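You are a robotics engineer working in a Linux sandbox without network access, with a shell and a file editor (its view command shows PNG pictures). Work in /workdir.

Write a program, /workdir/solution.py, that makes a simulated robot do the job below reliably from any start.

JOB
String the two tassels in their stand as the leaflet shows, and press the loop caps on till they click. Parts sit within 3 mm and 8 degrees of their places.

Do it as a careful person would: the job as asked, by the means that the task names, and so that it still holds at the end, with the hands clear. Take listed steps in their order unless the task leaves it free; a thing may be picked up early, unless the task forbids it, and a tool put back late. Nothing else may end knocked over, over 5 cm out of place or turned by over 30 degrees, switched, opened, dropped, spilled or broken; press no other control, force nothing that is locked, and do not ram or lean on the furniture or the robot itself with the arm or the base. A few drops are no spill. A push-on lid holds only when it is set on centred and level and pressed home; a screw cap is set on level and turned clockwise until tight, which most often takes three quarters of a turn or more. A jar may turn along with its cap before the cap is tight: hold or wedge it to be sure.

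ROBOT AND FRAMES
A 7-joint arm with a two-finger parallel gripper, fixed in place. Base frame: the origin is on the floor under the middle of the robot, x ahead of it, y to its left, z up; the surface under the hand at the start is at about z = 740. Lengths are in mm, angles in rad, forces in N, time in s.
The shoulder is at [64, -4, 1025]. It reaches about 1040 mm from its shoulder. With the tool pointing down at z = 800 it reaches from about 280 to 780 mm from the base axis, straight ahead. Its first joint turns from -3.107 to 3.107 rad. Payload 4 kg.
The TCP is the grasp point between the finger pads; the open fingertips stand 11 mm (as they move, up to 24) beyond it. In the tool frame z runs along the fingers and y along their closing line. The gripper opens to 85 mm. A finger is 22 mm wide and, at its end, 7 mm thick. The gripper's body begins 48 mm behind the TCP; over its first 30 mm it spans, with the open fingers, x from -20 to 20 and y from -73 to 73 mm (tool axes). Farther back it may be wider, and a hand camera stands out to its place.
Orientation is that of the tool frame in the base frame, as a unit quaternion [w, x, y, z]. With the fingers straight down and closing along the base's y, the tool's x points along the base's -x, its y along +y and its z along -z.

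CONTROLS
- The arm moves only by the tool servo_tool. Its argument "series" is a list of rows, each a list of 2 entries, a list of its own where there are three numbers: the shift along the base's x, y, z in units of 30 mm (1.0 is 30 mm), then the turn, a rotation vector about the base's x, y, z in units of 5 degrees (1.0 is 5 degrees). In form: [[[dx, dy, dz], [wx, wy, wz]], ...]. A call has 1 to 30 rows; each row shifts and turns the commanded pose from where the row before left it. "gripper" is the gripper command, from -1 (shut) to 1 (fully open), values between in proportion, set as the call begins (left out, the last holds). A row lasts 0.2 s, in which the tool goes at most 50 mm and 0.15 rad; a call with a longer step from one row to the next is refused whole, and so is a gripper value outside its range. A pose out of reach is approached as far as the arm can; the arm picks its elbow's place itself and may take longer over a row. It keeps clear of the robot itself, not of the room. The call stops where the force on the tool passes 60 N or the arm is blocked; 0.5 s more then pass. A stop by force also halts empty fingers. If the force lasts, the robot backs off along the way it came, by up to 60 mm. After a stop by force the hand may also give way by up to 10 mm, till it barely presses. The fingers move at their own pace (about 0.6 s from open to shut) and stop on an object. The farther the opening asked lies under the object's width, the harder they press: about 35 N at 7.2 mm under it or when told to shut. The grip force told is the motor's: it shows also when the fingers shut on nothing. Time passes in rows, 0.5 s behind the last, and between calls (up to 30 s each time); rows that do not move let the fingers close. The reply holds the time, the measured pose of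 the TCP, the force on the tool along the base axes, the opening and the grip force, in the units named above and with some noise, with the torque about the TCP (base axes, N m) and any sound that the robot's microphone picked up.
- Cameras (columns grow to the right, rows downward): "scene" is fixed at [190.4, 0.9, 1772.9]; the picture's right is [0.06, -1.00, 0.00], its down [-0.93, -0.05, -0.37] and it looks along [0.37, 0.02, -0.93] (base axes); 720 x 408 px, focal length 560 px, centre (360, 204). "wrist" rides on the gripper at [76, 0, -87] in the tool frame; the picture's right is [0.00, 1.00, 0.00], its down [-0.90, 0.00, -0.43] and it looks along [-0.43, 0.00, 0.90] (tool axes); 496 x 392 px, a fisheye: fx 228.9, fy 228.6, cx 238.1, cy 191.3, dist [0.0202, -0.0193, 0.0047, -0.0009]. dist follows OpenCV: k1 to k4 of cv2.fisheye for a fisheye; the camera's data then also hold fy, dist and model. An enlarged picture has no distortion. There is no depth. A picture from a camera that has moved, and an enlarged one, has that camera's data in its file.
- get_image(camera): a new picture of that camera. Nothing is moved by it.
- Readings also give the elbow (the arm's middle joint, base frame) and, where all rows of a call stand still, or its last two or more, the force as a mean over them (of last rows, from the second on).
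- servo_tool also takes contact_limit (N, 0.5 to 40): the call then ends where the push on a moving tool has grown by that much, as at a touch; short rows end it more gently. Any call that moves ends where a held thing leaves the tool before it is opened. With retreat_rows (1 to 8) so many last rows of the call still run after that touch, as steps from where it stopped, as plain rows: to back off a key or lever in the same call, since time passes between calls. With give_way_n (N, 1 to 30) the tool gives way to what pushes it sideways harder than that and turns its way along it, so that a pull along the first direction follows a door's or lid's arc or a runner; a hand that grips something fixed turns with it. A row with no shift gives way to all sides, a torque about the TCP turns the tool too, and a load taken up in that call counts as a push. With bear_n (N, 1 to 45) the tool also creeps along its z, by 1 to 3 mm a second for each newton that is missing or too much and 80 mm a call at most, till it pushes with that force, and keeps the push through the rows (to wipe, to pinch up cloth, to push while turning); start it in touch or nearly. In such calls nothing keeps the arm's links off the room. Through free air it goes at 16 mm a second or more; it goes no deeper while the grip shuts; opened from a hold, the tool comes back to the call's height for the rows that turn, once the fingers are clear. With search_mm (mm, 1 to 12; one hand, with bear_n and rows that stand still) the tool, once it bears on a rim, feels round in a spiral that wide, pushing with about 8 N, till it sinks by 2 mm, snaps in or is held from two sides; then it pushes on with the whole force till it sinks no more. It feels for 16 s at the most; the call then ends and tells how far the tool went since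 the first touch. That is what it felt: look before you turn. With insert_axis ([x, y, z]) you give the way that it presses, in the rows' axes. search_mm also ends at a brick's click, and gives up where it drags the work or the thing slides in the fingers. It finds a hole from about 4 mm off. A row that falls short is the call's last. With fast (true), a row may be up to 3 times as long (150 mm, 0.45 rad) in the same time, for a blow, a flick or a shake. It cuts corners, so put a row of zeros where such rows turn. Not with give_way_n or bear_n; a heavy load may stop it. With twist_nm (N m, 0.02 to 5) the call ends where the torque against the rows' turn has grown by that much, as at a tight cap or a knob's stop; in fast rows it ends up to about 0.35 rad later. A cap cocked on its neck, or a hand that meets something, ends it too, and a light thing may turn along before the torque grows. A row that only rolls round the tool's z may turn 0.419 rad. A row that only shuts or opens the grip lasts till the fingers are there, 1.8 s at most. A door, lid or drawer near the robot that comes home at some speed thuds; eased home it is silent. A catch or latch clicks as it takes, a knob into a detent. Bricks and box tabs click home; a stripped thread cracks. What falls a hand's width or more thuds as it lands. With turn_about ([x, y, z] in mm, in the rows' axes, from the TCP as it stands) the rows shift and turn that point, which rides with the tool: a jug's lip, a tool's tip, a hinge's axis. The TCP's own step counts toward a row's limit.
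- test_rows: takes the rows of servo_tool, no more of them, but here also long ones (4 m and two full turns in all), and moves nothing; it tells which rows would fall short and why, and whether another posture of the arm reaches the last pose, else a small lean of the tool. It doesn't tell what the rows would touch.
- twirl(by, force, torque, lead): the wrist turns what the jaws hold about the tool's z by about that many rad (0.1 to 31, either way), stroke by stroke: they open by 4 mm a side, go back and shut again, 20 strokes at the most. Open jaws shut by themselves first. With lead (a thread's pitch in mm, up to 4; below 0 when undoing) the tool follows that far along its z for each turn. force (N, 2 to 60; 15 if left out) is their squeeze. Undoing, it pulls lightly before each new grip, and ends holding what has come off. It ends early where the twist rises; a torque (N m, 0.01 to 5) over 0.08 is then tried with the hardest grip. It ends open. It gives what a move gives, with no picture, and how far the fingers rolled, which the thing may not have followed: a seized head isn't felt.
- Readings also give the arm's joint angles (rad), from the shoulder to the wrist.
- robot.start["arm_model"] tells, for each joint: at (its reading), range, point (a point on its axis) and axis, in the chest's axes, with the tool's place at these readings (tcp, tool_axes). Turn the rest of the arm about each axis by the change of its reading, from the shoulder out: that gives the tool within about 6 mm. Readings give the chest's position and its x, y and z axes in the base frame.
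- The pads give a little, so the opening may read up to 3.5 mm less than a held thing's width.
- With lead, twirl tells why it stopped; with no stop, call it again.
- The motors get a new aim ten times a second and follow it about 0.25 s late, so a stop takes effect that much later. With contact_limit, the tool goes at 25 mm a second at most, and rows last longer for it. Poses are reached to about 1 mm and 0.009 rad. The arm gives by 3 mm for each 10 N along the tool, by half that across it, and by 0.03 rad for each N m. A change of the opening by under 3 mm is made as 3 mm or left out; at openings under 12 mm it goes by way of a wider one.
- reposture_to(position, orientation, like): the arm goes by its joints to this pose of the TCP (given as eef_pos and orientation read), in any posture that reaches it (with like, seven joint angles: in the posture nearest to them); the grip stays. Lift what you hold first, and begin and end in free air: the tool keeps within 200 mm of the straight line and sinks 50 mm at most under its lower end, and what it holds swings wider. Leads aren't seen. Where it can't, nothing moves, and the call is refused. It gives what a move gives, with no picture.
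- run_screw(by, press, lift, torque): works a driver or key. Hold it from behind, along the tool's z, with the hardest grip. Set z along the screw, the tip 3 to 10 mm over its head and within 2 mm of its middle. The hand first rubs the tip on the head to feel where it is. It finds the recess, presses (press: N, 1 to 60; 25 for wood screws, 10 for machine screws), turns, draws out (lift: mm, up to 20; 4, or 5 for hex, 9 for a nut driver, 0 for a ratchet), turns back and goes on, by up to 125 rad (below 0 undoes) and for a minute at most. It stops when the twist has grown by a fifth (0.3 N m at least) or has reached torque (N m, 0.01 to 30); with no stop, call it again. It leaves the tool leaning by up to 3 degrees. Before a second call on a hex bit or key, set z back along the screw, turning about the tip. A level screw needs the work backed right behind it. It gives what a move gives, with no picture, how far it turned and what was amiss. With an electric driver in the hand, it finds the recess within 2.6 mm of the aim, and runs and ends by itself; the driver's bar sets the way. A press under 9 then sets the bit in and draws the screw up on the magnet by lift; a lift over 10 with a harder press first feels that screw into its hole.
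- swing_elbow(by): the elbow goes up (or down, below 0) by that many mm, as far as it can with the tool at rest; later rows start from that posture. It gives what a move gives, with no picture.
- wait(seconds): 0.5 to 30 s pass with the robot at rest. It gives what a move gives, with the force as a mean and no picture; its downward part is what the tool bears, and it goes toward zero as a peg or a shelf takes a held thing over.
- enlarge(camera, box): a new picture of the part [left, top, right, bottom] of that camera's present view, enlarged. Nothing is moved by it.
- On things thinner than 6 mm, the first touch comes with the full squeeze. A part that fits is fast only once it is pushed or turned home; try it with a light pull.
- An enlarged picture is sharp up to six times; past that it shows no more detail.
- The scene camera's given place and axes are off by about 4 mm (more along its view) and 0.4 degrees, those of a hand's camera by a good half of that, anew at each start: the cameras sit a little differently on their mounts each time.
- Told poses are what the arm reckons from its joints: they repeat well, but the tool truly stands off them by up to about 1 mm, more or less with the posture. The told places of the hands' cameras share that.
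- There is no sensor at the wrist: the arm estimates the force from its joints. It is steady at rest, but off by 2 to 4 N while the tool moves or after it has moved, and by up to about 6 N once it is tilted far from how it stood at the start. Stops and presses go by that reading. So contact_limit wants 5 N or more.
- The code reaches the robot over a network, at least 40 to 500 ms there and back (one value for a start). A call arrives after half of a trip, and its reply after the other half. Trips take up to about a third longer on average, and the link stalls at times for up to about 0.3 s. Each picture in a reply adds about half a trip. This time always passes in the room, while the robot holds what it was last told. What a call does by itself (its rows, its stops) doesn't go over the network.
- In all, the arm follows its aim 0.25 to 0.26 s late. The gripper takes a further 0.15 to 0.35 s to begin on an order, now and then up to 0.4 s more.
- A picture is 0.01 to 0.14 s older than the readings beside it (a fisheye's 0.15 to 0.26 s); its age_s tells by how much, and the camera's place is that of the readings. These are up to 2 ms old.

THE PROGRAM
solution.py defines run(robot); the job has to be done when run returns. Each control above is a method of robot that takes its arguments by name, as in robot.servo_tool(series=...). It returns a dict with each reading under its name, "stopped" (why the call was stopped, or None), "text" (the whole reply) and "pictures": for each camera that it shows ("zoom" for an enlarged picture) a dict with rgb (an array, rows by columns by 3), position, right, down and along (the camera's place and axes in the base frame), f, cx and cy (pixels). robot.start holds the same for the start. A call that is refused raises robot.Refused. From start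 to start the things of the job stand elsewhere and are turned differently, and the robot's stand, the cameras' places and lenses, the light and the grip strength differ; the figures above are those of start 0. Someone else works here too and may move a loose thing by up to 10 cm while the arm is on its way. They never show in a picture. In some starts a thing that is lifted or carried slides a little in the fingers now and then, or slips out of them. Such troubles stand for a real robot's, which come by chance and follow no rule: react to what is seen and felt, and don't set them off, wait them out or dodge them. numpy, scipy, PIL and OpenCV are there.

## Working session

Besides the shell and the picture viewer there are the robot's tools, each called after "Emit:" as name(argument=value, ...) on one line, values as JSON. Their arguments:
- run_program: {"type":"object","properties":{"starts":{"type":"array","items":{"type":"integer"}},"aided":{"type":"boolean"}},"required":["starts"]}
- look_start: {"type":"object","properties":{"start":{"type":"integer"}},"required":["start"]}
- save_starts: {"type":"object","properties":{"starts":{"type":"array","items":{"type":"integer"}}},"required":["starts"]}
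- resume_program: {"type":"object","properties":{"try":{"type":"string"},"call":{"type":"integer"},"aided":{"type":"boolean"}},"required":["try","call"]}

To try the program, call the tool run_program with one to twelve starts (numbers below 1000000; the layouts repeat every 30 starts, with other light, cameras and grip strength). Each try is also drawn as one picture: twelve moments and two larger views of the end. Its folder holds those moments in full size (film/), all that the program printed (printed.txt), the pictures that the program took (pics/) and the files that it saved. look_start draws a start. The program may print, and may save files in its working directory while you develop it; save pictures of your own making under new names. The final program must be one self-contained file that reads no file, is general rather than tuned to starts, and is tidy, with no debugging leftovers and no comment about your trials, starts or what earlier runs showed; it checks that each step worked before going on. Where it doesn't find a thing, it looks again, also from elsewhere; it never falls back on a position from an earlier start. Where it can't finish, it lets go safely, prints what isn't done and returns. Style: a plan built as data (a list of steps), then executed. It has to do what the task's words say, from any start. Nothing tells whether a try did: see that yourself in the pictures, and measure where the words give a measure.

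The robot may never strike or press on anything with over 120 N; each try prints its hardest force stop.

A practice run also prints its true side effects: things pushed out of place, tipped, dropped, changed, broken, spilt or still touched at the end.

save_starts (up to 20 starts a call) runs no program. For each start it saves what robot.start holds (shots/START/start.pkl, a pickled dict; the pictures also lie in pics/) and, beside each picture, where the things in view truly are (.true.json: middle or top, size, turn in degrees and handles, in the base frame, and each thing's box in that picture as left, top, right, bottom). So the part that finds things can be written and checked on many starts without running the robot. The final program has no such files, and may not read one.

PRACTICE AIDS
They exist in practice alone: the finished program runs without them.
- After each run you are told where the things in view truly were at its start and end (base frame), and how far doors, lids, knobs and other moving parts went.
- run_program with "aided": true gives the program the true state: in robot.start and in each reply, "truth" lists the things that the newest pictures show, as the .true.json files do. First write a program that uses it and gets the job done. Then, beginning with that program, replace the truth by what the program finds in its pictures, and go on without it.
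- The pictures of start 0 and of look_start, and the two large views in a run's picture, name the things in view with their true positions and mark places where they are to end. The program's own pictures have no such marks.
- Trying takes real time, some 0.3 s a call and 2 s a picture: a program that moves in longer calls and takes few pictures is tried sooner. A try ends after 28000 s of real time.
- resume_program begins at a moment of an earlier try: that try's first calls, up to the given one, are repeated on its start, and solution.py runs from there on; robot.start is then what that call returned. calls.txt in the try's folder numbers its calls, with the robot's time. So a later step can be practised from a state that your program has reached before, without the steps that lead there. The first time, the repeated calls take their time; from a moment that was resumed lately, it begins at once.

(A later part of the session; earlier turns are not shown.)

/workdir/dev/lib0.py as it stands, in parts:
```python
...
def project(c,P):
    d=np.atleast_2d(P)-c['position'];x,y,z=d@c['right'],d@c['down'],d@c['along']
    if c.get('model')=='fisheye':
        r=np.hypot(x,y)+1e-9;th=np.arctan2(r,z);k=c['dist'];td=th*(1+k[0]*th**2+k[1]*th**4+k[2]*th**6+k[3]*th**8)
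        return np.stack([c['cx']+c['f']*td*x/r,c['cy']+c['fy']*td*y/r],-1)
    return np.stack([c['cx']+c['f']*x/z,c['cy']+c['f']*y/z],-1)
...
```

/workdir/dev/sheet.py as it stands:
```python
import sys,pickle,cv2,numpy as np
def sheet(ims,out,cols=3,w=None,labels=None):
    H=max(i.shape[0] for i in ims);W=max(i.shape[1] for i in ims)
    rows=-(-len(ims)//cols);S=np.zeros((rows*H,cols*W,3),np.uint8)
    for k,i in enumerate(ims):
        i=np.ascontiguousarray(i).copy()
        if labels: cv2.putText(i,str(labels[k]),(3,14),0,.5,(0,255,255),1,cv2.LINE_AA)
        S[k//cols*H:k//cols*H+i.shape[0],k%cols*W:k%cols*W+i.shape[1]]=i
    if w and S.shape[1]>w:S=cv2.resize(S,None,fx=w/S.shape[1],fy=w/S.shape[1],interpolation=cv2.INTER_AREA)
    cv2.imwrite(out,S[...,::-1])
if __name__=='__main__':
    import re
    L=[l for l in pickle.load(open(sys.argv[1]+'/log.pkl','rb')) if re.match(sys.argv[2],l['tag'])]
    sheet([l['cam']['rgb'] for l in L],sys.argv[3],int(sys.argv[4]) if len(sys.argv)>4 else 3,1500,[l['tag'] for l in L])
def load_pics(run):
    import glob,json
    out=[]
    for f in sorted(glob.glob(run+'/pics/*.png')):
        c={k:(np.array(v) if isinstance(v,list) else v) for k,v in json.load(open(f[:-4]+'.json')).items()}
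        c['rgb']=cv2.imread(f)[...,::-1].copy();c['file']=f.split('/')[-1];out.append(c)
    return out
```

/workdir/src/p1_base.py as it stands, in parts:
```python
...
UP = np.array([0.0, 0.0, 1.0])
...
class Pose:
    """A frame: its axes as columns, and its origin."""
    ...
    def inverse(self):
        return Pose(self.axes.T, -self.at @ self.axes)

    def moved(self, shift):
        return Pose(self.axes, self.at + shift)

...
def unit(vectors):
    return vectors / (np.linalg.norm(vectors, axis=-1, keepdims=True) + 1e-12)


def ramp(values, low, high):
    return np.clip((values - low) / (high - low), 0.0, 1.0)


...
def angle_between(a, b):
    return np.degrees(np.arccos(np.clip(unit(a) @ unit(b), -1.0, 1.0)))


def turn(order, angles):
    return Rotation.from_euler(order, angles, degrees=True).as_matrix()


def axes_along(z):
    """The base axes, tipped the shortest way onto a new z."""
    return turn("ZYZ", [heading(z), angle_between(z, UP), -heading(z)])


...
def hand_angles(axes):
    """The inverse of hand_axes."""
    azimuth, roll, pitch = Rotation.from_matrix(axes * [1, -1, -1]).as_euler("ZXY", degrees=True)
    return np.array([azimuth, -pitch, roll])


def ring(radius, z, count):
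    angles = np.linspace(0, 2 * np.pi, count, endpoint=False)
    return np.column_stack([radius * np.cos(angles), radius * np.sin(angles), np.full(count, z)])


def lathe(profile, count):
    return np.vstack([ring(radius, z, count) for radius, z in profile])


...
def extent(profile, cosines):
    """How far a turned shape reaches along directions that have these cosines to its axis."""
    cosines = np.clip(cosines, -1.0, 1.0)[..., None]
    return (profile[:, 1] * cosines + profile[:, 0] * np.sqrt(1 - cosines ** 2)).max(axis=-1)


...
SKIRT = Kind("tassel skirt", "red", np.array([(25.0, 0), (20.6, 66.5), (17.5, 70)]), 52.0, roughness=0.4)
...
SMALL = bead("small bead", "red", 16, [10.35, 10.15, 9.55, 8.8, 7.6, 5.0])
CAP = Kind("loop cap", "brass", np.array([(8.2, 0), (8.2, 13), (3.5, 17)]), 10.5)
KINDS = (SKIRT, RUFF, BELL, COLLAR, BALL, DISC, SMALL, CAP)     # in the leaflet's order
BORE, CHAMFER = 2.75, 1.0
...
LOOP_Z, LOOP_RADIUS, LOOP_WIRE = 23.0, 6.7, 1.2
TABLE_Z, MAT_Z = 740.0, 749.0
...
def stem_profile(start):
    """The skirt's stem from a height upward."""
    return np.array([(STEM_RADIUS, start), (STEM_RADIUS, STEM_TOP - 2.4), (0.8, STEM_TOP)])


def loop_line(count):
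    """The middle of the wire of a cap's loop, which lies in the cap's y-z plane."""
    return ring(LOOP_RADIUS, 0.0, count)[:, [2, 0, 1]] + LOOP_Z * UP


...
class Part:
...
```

```bash
cd /workdir; cat > dev/data.py <<'E'
import pickle,glob,cv2,numpy as np,sys
sys.path.insert(0,'/workdir/dev')
from sheet import sheet
np.set_printoptions(suppress=True,linewidth=200,precision=2)
def load(run):
    L=pickle.load(open(f'/workdir/runs/{run}/log.pkl','rb'))
    for l in L:
        if 'pic' in l: l['pic']['rgb']=cv2.imdecode(l['pic']['rgb'],1)
    return L
def src(g,*parts):
    exec(compile(''.join(open(f).read() for f in sorted(glob.glob('/workdir/src/p*.py'))),'sol','exec'),g)
RUNS=[f'008_start{s}' for s in (3,4,5,9,14,17)]
E
cd dev; cat > c1.py <<'E'
from data import *
from lib0 import project
ims=[];S={}
for r in RUNS:
    L=load(r);ims+=[L[0]['pic']['rgb'],L[1]['pic']['rgb']]
    lg=lambda im:np.log(cv2.GaussianBlur(im.astype(np.float32),(0,0),1)+8)
    o=lg(L[1]['pic']['rgb']).reshape(-1,3);b=o[o.mean(1)>np.percentile(o.mean(1),70)];cast=np.median(b-b.mean(1,keepdims=True),0);print(r,cast)
    for l in L:
        if l['tag'] in 'AB':
            t=l['t'];c=l['pic'];P=np.array(t['centre'])
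            if t['name']=='tassel skirt':
                if t['tilt']:continue
                P[2]-=57
            u=project(c,P)[0];s=c['f']/((P-c['position'])@c['along']);Y,X=np.mgrid[:496,:496];d=np.hypot(X-u[0],Y-u[1])/s
            I=lg(c['rgb'])-cast;F=np.stack([I[...,0]-I[...,1],I[...,1]-I[...,2],I.mean(2)],-1)
            m=(d>4.5)&(d<t['size'][1]*.36)
            if t['name']=='loop cap':
                a=np.radians(t['yaw']-90);m=(d<17)&(F[...,1]>.3);m=cv2.erode(m.astype(np.uint8),np.ones((7,7)))>0
            S.setdefault(t['name'],[]).append(F[m][::7])
            S.setdefault('table' if t['foot_top_z'][0]<742 else 'mat',[]).append(F[(d>t['size'][0]*.55+9)&(d<45)][::50] if t['name']!='tassel skirt' else F[:0,0])
for k,v in S.items():
    v=np.vstack(v);print(f'{k:14}',*[np.percentile(v[:,i],[1,10,50,90,99]) for i in range(3)])
sheet(ims[::2]+ims[1::2],'../a.png',6,1800)
E
python3 c1.py; cat ../runs/008_start9/j.txt | grep -v "^wide\|^B" | head -12
```

```text
008_start3 [-0.   -0.01  0.01]
008_start4 [ 0.   -0.01  0.01]
008_start5 [ 0.02 -0.02 -0.  ]
008_start9 [ 0. -0. -0.]
008_start14 [ 0.03 -0.01 -0.02]
008_start17 [ 0.03 -0.01 -0.03]
collar         [0.02 0.03 0.05 0.06 0.08] [0.09 0.1  0.13 0.15 0.17] [4.09 4.91 5.08 5.31 5.38]
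table          [-0.13 -0.1  -0.01  0.01  0.19] [-0.04 -0.03 -0.01  0.04  0.28] [4.05 4.46 4.86 5.16 5.34]
ruff           [0.18 0.19 0.21 0.23 0.25] [0.43 0.49 0.56 0.62 0.65] [4.38 4.54 4.72 4.95 5.05]
mat            [-0.15 -0.14 -0.11 -0.04  0.19] [-0.03  0.01  0.04  0.06  0.28] [3.77 4.05 4.32 4.63 5.16]
tassel skirt   [0.22 0.26 0.4  0.74 0.89] [-0.22 -0.16 -0.07 -0.03  0.43] [3.02 3.36 3.8  4.19 4.35]
bell mould     [0.39 0.5  0.82 0.96 1.02] [-0.24 -0.21 -0.15 -0.08 -0.04] [2.94 3.55 3.92 4.32 4.76]
disc bead      [-0.36 -0.32 -0.26 -0.2  -0.11] [0.09 0.15 0.2  0.24 0.26] [3.12 4.04 4.32 4.63 4.77]
loop cap       [0.01 0.19 0.26 0.29 0.35] [0.48 0.86 0.99 1.08 1.26] [3.35 3.58 3.98 4.68 5.37]
small bead     [0.03 0.47 0.72 0.91 0.98] [-0.23 -0.19 -0.12 -0.06  0.03] [2.76 3.47 3.95 4.38 4.67]
ball mould     [0.17 0.2  0.23 0.25 0.29] [0.43 0.51 0.62 0.69 0.73] [3.32 4.3  4.63 4.93 5.18]
fingers [0.553, 0.192, 0.663, 1.864, -0.227, 0.745, 0.225] [-0.2 -0.5  1.2] 7.6
over [0.553, 0.192, 0.663, 1.864, -0.227, 0.745, 0.225] [-0.2 -0.5  1.2] 9.6
A [-0.593, 0.262, 0.024, 1.777, 0.075, 0.627, -0.173] [-0.2 -0.1  0.2] 23.1
A [-0.45, 0.457, 0.023, 1.562, 0.101, 0.499, -0.175] [ 0.5  0.5 -0.3] 31.3
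A [-0.391, 0.548, 0.035, 1.445, 0.089, 0.468, -0.159] [0.3 0.1 0.2] 41.0
A [-0.382, 0.093, -0.108, 1.909, 0.058, 0.869, -0.182] [-0.2 -0.5  0.2] 49.8
A [-0.337, 0.29, -0.059, 1.744, 0.12, 0.623, -0.202] [-0.2 -1.1  0.4] 60.4
A [-0.236, 0.4, -0.026, 1.627, 0.127, 0.545, -0.197] [-0.3 -0.2  0.1] 68.4
A [-0.178, 0.253, -0.093, 1.784, 0.129, 0.646, -0.22] [ 0.4 -0.1 -0.3] 79.7
A [-0.134, 0.403, -0.065, 1.627, 0.168, 0.534, -0.23] [-0.6 -0.7  0. ] 88.4
A [0.145, 0.309, -0.19, 1.731, 0.22, 0.609, -0.288] [0.1 0.5 0.4] 99.5
A [0.11, 0.042, -0.368, 1.944, 0.047, 0.976, -0.192] [0.4 0.5 0.4] 108.0
```

View /workdir/a.png

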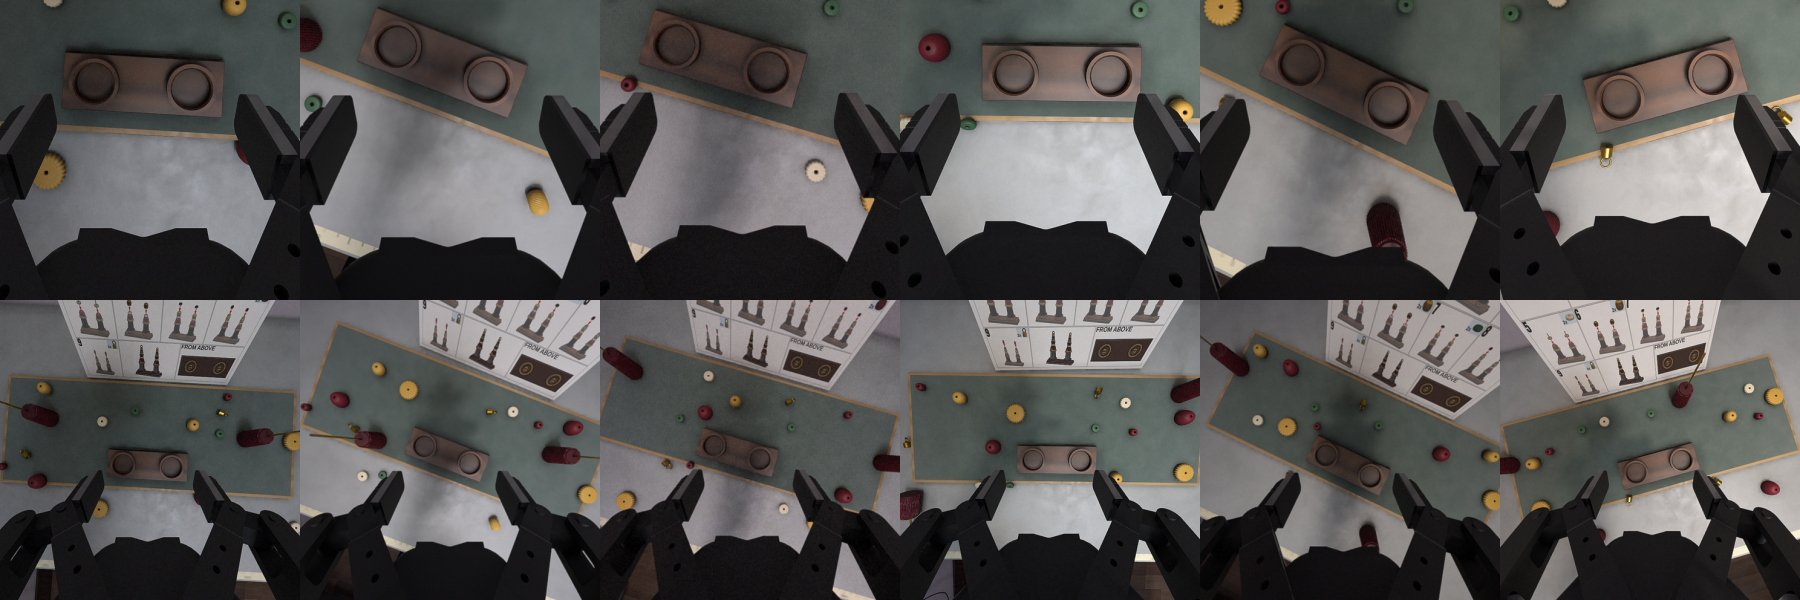

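```bash
cd /workdir; cat > src/p2_vision.py <<'E'
# ---------------------------------------------------------------- pictures

# How well a pixel matches a material, from its log ratios red/green and green/blue.
COLOURS = {
    "red": lambda rg, gb: ramp(rg, 0.10, 0.22) * ramp(-gb, -0.03, 0.01),
    "yellow": lambda rg, gb: ramp(gb, 0.31, 0.43) * ramp(gb - rg, 0.10, 0.20) * ramp(rg, -0.02, 0.08),
    "cream": lambda rg, gb: ramp(-abs(gb - 0.14), -0.10, -0.06) * ramp(-abs(rg - 0.055), -0.09, -0.045),
    "green": lambda rg, gb: ramp(gb - rg, 0.21, 0.31) * ramp(-rg, 0.06, 0.14),
    "walnut": lambda rg, gb: ramp(rg, 0.06, 0.14) * ramp(gb, -0.02, 0.02) * ramp(rg - gb, -0.05, 0.01),
    "felt": lambda rg, gb: ramp(-rg, 0.03, 0.07) * ramp(gb - rg, 0.06, 0.11),
}


class View:
    """A picture without distortion, and the camera that took it."""

    def __init__(self, picture, mount=None, cast=0.0):
        told = Pose(np.column_stack([picture[key] for key in ("right", "down", "along")]),
                    np.asarray(picture["position"], float))
        self.camera = told @ mount if mount else told
        self.f = picture["f"]
        self.centre = np.array([picture["cx"], picture["cy"]]) - 0.5
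        self.rgb = cv2.GaussianBlur(np.asarray(picture["rgb"], np.float32), (0, 0), 0.7)
        self.log = (np.log(cv2.GaussianBlur(self.rgb, (0, 0), 0.7) + 8) - cast).astype(np.float32)
        self.size = np.array(self.rgb.shape[1::-1])

    def project(self, points):
        local = self.camera.local(points)
        return self.centre + self.f * local[..., :2] / np.maximum(local[..., 2:], 1.0)

    def ray(self, pixels):
        plane = (np.asarray(pixels, float) - self.centre) / self.f
        return unit(plane @ self.camera.axes[:, :2].T + self.camera.z)

    def on_level(self, pixels, z):
        rays = self.ray(pixels)
        return self.camera.at + rays * (z - self.camera.at[2]) / np.minimum(rays[..., 2:], -0.05)

    def scale(self, points):
        """Pixels to a millimetre."""
        return self.f / np.maximum(self.camera.local(points)[..., 2], 1.0)

    def shows(self, points, margin=3):
        pixels = self.project(points)
        return np.all((pixels > margin) & (pixels < self.size - 1 - margin), axis=-1)

    def colour_cast(self):
        """The tint of the brightest areas, which are the grey table and the leaflet."""
        pixels = self.log.reshape(-1, 3)
        bright = pixels[pixels.mean(axis=1) >= np.percentile(pixels.mean(axis=1), 75)]
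        return np.median(bright - bright.mean(axis=1, keepdims=True), axis=0)

    def cover(self, solids):
        """The pixels that convex solids take up."""
        mask = np.zeros(self.rgb.shape[:2], np.uint8)
        for points in solids:
            pixels = np.clip(self.project(points), -2e4, 2e4).astype(np.int32)
            cv2.fillConvexPoly(mask, cv2.convexHull(pixels), 1)
        return mask > 0

    def patches(self, colour, thinnest, allowed=True):
        """Outlines of the patches of a colour, largest first, less whatever is thinner than so many pixels."""
        mask = ((likeness(self.log, colour) > 0.5) & allowed).astype(np.uint8)
        outlines, _ = cv2.findContours(mask, cv2.RETR_LIST, cv2.CHAIN_APPROX_SIMPLE)
        for outline in outlines:
            if cv2.contourArea(outline) < 16 * thinnest ** 2:
                cv2.drawContours(mask, [outline], -1, 1, -1)
        brush = cv2.getStructuringElement(cv2.MORPH_ELLIPSE, (int(thinnest) | 1,) * 2)
        outlines, _ = cv2.findContours(cv2.morphologyEx(mask, cv2.MORPH_OPEN, brush),
                                       cv2.RETR_EXTERNAL, cv2.CHAIN_APPROX_NONE)
        return [outline[:, 0] for outline in sorted(outlines, key=cv2.contourArea, reverse=True)]

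    def find_edges(self, pixels, normals, reach, colour):
        """For each pixel, how far along its normal the likeliest edge lies, and how clear that is (0 to 1)."""
        steps = np.arange(-np.ceil(reach) - 3, np.ceil(reach) + 3.1, 0.25)
        grid = pixels[:, None] + steps[:, None] * normals[:, None]
        rgb = sample(self.rgb, grid)
        contrast = rgb @ np.array([[1, 0, 0.15], [-1, 1, 0.15], [0, -1, 0.15]]) / (rgb.mean((1, 2), keepdims=True) + 15)
        score = 4 * np.linalg.norm(gaussian_filter1d(contrast, 3, axis=1, order=1), axis=2)[:, 10:-10]
        if colour:
            inside = likeness(sample(self.log, grid), colour)
            score *= 0.1 + np.maximum(inside[:, :-20] - inside[:, 20:], 0)
        steps = steps[10:-10]
        peaks = np.pad((score[:, 1:-1] >= score[:, :-2]) & (score[:, 1:-1] >= score[:, 2:]), ((0, 0), (1, 1)))
        best = (score * peaks * np.exp(-0.5 * (steps / reach) ** 2)).argmax(axis=1)
        return steps[best], ramp((score * peaks)[np.arange(len(best)), best], 0.004, 0.016)


def sample(image, pixels):
    grid = pixels.reshape(len(pixels), -1, 2).astype(np.float32)
    values = cv2.remap(image, grid, None, cv2.INTER_LINEAR, borderMode=cv2.BORDER_REPLICATE)
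    return values.reshape(*pixels.shape[:-1], 3)


def likeness(log, colour):
    return COLOURS[colour](log[..., 0] - log[..., 1], log[..., 1] - log[..., 2])


# ---------------------------------------------------------------- fitting shapes to edges

@dataclass
class Edges:
    """Points of a shape that should lie on edges in a picture, and the edges' normals there."""
    points: np.ndarray
    normals: np.ndarray
    colour: str = None          # what lies on the inner side, if that is known
    roughness: float = 0.0
    room: float = np.inf        # how far to search without meeting the shape's next edge

    def where(self, keep):
        return Edges(self.points[keep], self.normals[keep], self.colour, self.roughness, self.room)


def curve_edges(view, points, tangents=None, **traits):
    """Edges along a curve in space, which is closed unless its tangents are given."""
    if tangents is None:
        tangents = np.roll(points, -1, axis=0) - np.roll(points, 1, axis=0)
    along = unit(view.project(points + 0.1 * unit(tangents)) - view.project(points))
    return Edges(points, along[:, ::-1] * [1, -1], **traits)


def outline_edges(view, solid, count, **traits):
    """Edges round the outline of a convex solid."""
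    corners = solid[cv2.convexHull(view.project(solid).astype(np.float32), returnPoints=False)[:, 0]]
    corners = np.vstack([corners, corners[:1]])
    run = np.r_[0, np.cumsum(np.linalg.norm(np.diff(view.project(corners), axis=0), axis=1))]
    stops = np.linspace(0, run[-1], count, endpoint=False)
    return curve_edges(view, np.column_stack([np.interp(stops, run, c) for c in corners.T]), **traits)


def overlaps(view, points, solid, margin=0.0):
    """Which points fall within the outline of a convex solid, grown by a margin."""
    hull = cv2.convexHull(view.project(solid).astype(np.float32))
    depths = [cv2.pointPolygonTest(hull, (float(u), float(v)), True) for u, v in view.project(points)]
    return np.array(depths) > -margin * view.scale(points)


def hole_edges(kind, pose, view):
    """The rim of a bead's hole, and the gap through which one sees along it."""
    facing = unit(view.camera.at - pose(kind.middle)) @ pose.z
    if abs(facing) < 0.5:
        return []
    end, inward = (kind.height, -CHAMFER) if facing > 0 else (0.0, CHAMFER)
    rim, near, far = (pose(ring(radius, z, 24)) for radius, z in
                      ((BORE + CHAMFER, end), (BORE, end + inward), (BORE, kind.height - end - inward)))
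    return [curve_edges(view, rim, room=0.45),
            curve_edges(view, near, room=0.8).where(overlaps(view, near, rim)),
            curve_edges(view, far, room=0.5).where(overlaps(view, far, near))]


def cap_edges(pose, view):
    body, wire = pose(lathe(CAP.profile, 60)), pose(loop_line(30))
    outline = outline_edges(view, body, 90, colour=CAP.colour)
    edges = [outline.where(pose.local(outline.points)[:, 2] < CAP.height - 1)]
    tangents = np.roll(wire, -1, axis=0) - np.roll(wire, 1, axis=0)
    sideways = unit(np.cross(tangents, wire - view.camera.at))
    for side in (1, -1):
        flank = curve_edges(view, wire + side * LOOP_WIRE * sideways, side * tangents, colour=CAP.colour, room=2.0)
        edges.append(flank.where(~overlaps(view, flank.points, body, 0.5)))
    return edges


def part_edges(kind, pose, view):
    if kind is CAP:
        return cap_edges(pose, view)
    body = pose(lathe(kind.profile, 60))
    edges = [outline_edges(view, body, 130, colour=kind.colour, roughness=kind.roughness)]
    if kind is SKIRT:
        return edges + [outline_edges(view, pose(lathe(stem_profile(kind.height), 16)), 60, colour="yellow")]
    return edges + hole_edges(kind, pose, view)


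def fit(pose, views, edges_of, reaches, slack, pivot=(0, 0, 0)):
    """Moves a shape till its edges lie on those in the pictures.

    reaches: how far to search, round by round. slack: how far off the given pose may be, as shifts
    along and turns about the base axes. Returns the pose and the share of the first edges that match.
    """
    slack = np.r_[np.broadcast_to(slack[0], 3), np.radians(np.broadcast_to(slack[1], 3))]
    total, match = np.zeros(6), 0.0
    for reach in reaches:
        centre, found = pose(pivot), []
        for view in views:
            for rank, edges in enumerate(edges_of(pose, view)):
                edges = edges.where(view.shows(edges.points))
                if len(edges.points) == 0:
                    continue
                pixels, scale = view.project(edges.points), view.scale(edges.points)
                span = max(1.5, min(reach + edges.roughness, edges.room) * np.median(scale))
                offsets, clarity = view.find_edges(pixels, edges.normals, span, edges.colour)
                rays = view.ray(pixels + offsets[:, None] * edges.normals)
                planes = unit(np.cross(edges.normals[:, ::-1] * [-1, 1] @ view.camera.axes[:, :2].T, rays))
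                gaps = np.sum(planes * (view.camera.at - edges.points), axis=1)
                found.append(np.column_stack([planes, np.cross(edges.points - centre, planes), gaps, clarity,
                                              0.08 + 0.5 / scale + edges.roughness, np.full(len(gaps), rank == 0)]))
        if not found:
            return pose, 0.0
        found = np.vstack(found)
        slopes, (gaps, clarity, noise, first) = found[:, :6], found[:, 6:].T
        step = np.zeros(6)
        for leeway in reach * np.array([0.7, 0.5, 0.35, 0.25, 0.15]):
            weights = 0.2 * clarity / noise ** 2 / (1 + ((gaps - slopes @ step) / (1.5 * noise + leeway)) ** 2) ** 2
            step = np.linalg.solve((slopes.T * weights) @ slopes + np.diag(slack ** -2.0),
                                   (slopes.T * weights) @ gaps - total / slack ** 2)
        total += step
        twist = Rotation.from_rotvec(step[3:]).as_matrix()
        pose = Pose(twist @ pose.axes, centre + step[:3] + twist @ (pose.at - centre))
        match = np.sum(first * clarity * (np.abs(gaps - slopes @ step) < 2 * noise + 0.15)) / max(first.sum(), 1)
    return pose, match


# ---------------------------------------------------------------- recognising parts

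def directions(count):
    """Directions spread evenly over a sphere, the first one straight up."""
    z, angles = np.linspace(1, -1, count), np.arange(count) * np.pi * (3 - np.sqrt(5))
    return np.column_stack([np.sqrt(1 - z ** 2) * np.cos(angles), np.sqrt(1 - z ** 2) * np.sin(angles), z])


def match_outlines(kind, sightings, axes, guess, slack):
    """For each trial axis, the middle at which a part best fills its outlines, and the misfit that is left."""
    profile = np.vstack([kind.profile, [(5.5, 27.0), (2.0, 31.0)]]) if kind is CAP else kind.profile
    planes, offsets, around = [], [], ring(1.0, 0.0, 48)[:, :2]
    for view, outline in sightings:
        touching = view.ray(outline[(outline @ around.T).argmax(axis=0)])
        planes.append(unit(np.cross(around[:, ::-1] * [-1, 1] @ view.camera.axes[:, :2].T, touching)))
        offsets.append(planes[-1] @ (view.camera.at - guess))
    planes = np.vstack(planes)
    gaps = np.concatenate(offsets) - extent(profile - [0, kind.height / 2], axes @ planes.T) - 0.6 * kind.roughness
    stiffness = (3.0 / slack) ** 2
    shifts = np.linalg.solve(planes.T @ planes + stiffness * np.eye(3), planes.T @ gaps.T).T
    misfit = np.sum((gaps - shifts @ planes.T) ** 2, axis=1) + stiffness * np.sum(shifts ** 2, axis=1)
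    return guess + shifts, np.sqrt(misfit / len(planes))


def hole_evidence(kind, view, middles, axes):
    """For each trial pose of a bead, how much the place where its hole would show looks like a hole."""
    facing = np.sum(unit(view.camera.at - middles) * axes, axis=1, keepdims=True)
    across = unit(np.cross(axes, [0.6, 0.8, 0.01]))
    circle = np.einsum("kc,cjd->jkd", ring(1.0, 0.0, 12)[:, :2], np.array([across, np.cross(axes, across)]))

    def colours(radius, depth):
        centres = middles + np.sign(facing) * axes * (kind.height / 2 - depth)
        return sample(view.log, view.project(centres[:, None] + radius * circle))

    contrast = np.abs(colours(BORE - 0.8, CHAMFER) - colours(BORE + 1.7, 0.0)).mean(axis=2)
    return (np.sqrt(np.percentile(contrast, 25, axis=1)) - 0.25) * ramp(np.abs(facing[:, 0]), 0.25, 0.45)


def turned_to_loop(pose, views):
    """A cap's pose, turned about its axis till the loop lies where the pictures show brass."""
    trials = [pose @ Pose(turn("Z", roll), np.zeros(3)) for roll in range(0, 180, 6)]
    return max(trials, key=lambda trial: sum(
        likeness(sample(view.log, view.project(trial(loop_line(40)))), CAP.colour).sum() for view in views))


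def refine(part, views, reaches, slack):
    pose, match = fit(part.pose, views, lambda pose, view: part_edges(part.kind, pose, view),
                      reaches, slack, part.kind.middle)
    return Part(part.kind, pose), match


def recognise(kind, views, guess, hidden=()):
    """A part whose middle is near a guess, lying any way round, and how well it matches."""
    sightings = []
    for view in views:
        spot = tuple(view.project(guess).tolist())
        patches = [patch for patch in view.patches(kind.colour, (1.0 if kind is CAP else 4.0) * view.scale(guess),
                                                   ~view.cover(hidden))
                   if cv2.contourArea(patch) > 0.35 * kind.width * kind.height * view.scale(guess) ** 2]
        if patches:
            sightings.append((view, max(patches, key=lambda patch: cv2.pointPolygonTest(patch, spot, True))))
    if not sightings:
        return None, 0.0
    axes = directions(1500)
    middles, misfit = match_outlines(kind, sightings, axes, guess, 60.0)
    cost = misfit.copy()
    if kind not in (SKIRT, CAP):
        cost -= np.mean([hole_evidence(kind, view, middles, axes) for view in views], axis=0)
    best = cost.argmin()
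    pose = Pose(axes_along(axes[best]), middles[best] - axes[best] * kind.height / 2)
    if kind is CAP:
        pose = turned_to_loop(pose, views)
    return refine(Part(kind, pose), views, (12, 6, 3, 1.5, 1) if kind is SKIRT else (2.5, 1.5, 1, 0.7), (15.0, 15.0))


def spot_parts(view, level, hidden):
    """The parts that a wide picture shows, roughly placed, each with its misfit."""
    allowed, axes, found = ~view.cover(hidden), directions(120), []
    scale = view.f / (view.camera.at[2] - MAT_Z)
    for colour, thinnest in (("red", 6), ("yellow", 6), ("cream", 9), ("green", 6)):
        for patch in view.patches(colour, thinnest * scale, allowed):
            if patch.min() < 2 or np.any(patch.max(axis=0) > view.size - 3) or cv2.contourArea(patch) < 110 * scale ** 2:
                continue
            trials = []
            for kind in (kind for kind in KINDS if kind.colour == colour):
                ground = level(view.on_level(patch.mean(axis=0), MAT_Z + kind.height / 2))
                guess = view.on_level(patch.mean(axis=0), ground + kind.height / 2)
                middles, misfit = match_outlines(kind, [(view, patch)], axes, guess, 8.0)
                best = (misfit + 0.3 * (axes[:, 2] < 1)).argmin()
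                pose = Pose(axes_along(axes[best]), middles[best] - axes[best] * kind.height / 2)
                trials.append((misfit[best], Part(kind, pose)))
            misfit, part = min(trials, key=lambda trial: trial[0])
            if misfit < 3.5:
                found.append((misfit, part))
    return found


# ---------------------------------------------------------------- the hand's shape

def fingertip(opening):
    """How far the fingertips stand beyond the TCP: they swing out on an arc as they shut."""
    return np.sqrt(57.5 ** 2 - (opening / 2 - 5.65) ** 2) - 33.0


def finger_edges(opening, pose, view):
    """The outline of the finger pads as the wrist camera sees them."""
    inner, outer, tip = opening / 2, opening / 2 + 6.6, fingertip(opening)
    lines = [((11, outer, tip - 9), (11, outer, tip - 4)), ((-11, inner, tip - 30), (-11, inner, tip - 7)),
             ((-5, inner, tip), (5, inner, tip)), ((9.6, inner + 1, tip - 1.4), (9.6, outer - 1, tip - 1.4))]
    ends = np.array([np.array(line) * [1, side, 1] for line in lines for side in (1, -1)])
    points = np.linspace(ends[:, 0], ends[:, 1], 12).reshape(-1, 3)
    return [curve_edges(view, pose(points), np.tile(ends[:, 1] - ends[:, 0], (12, 1)) @ pose.axes.T)]


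def camera_mount(view, tool, opening):
    """How the camera sits off its told place, from where the fingers show, and how well they match."""
    trials = [fit(tool.moved(view.camera.axes @ (right, down, 0.0)), [view],
                  lambda pose, view: finger_edges(opening, pose, view), (3, 2, 1, 0.5, 0.5), (6.0, 0.1),
                  tool.local(view.camera.at)) for right, down in product((0, -3, 3), repeat=2)]
    seen, match = max(trials, key=lambda trial: trial[1])
    return view.camera.inverse() @ tool @ seen.inverse() @ view.camera, match


E
sed -i 's/"loop cap", "brass"/"loop cap", "yellow"/' src/p1_base.py
cd dev; cat >> data.py <<'E'
def draw(g,view,edges,crop=None,gain=1.3,size=None):
    im=np.clip(view.rgb*gain,0,255).astype(np.uint8);k=1;o=np.zeros(2)
    if crop is not None:
        c,r=crop;u=view.project(c);r=r*view.scale(c);k=size/2/r;o=u-r
        im=cv2.warpAffine(im,np.array([[k,0,-o[0]*k],[0,k,-o[1]*k]]),(size,size),flags=cv2.INTER_LINEAR)
    for e in edges:
        if len(e.points):
            for u in (view.project(e.points[::2])-o)*k:cv2.circle(im,tuple((np.clip(u,-1e4,1e4)*16).astype(int).tolist()),8,(0,255,255),-1,16,4)
    return im
E
cat > t1.py <<'E'
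from data import *
import time
src(globals())
ims=[];lab=[]
for r in RUNS:
    L=load(r);cast=View(L[1]['pic']).colour_cast();l=L[0];tool=Pose(l['R'],l['p']);t0=time.time()
    mount,m=camera_mount(View(l['pic']),tool,l['opening']);print(r,mount.at,Rotation.from_matrix(mount.axes).as_rotvec(degrees=True),round(m,2),round(time.time()-t0,2))
    A=[l for l in L if l['tag']=='A'];B=[l for l in L if l['tag']=='B'];E=[]
    for a,b in zip(A,B):
        t=a['t'];kind=[k for k in KINDS if k.name==t['name']][0];P=np.array(t['centre']);g=P.copy()
        if kind is SKIRT:g+=[0,0,-57] if not t['tilt'] else [57,0,4]
        vs=[View(x['pic'],mount,cast) for x in(a,b)]
        part,m=recognise(kind,vs,g+[2,-2,3])
        if part is None:print('  none',t);continue
        c=part.pose(UP*(92 if kind is SKIRT else 15.8 if kind is CAP else kind.height/2));tilt=angle_between(part.pose.z,UP)
        if kind.reversible:tilt=min(tilt,180-tilt)
        e=(c-P)@turn('Z',hand_angles(a['R'])[0]);E.append([*e,tilt-t['tilt'],m])
        if np.abs(e).max()>2 or abs(tilt-t['tilt'])>4 or m<.75 or t['tilt'] not in(0,90):
            print('  ',len(ims)//2,t['name'],e,round(tilt),t['tilt'],round(m,2))
            for v in vs:ims.append(draw(0,v,part_edges(kind,part.pose,v),(P,110 if kind is SKIRT else 32),200));lab.append(len(lab)//2)
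    print(np.median(E,0),np.std(E,0))
sheet(ims[:48],'../a.png',8,1600,lab)
E
python3 t1.py
```

```text
008_start3 [ 1.96 -0.49  0.88] [ 0.01 -0.02 -0.08] 1.0 0.05
   0 collar [-0.39  0.22  1.85] 6 0 1.0Traceback (most recent call last):
  File "/workdir/dev/t1.py", line 20, in <module>
    for v in vs:ims.append(draw(0,v,part_edges(kind,part.pose,v),(P,110 if kind is SKIRT else 32),200));lab.append(len(lab)//2)
                           ~~~~^^^^^^^^^^^^^^^^^^^^^^^^^^^^^^^^^^^^^^^^^^^^^^^^^^^^^^^^^^^^^^^^^^^^^^^
  File "/workdir/dev/data.py", line 16, in draw
    c,r=crop;u=view.project(c);r=r*view.scale(c);k=size/2/r;o=u-r
                                                   ~~~~^~
TypeError: unsupported operand type(s) for /: 'NoneType' and 'int'
```

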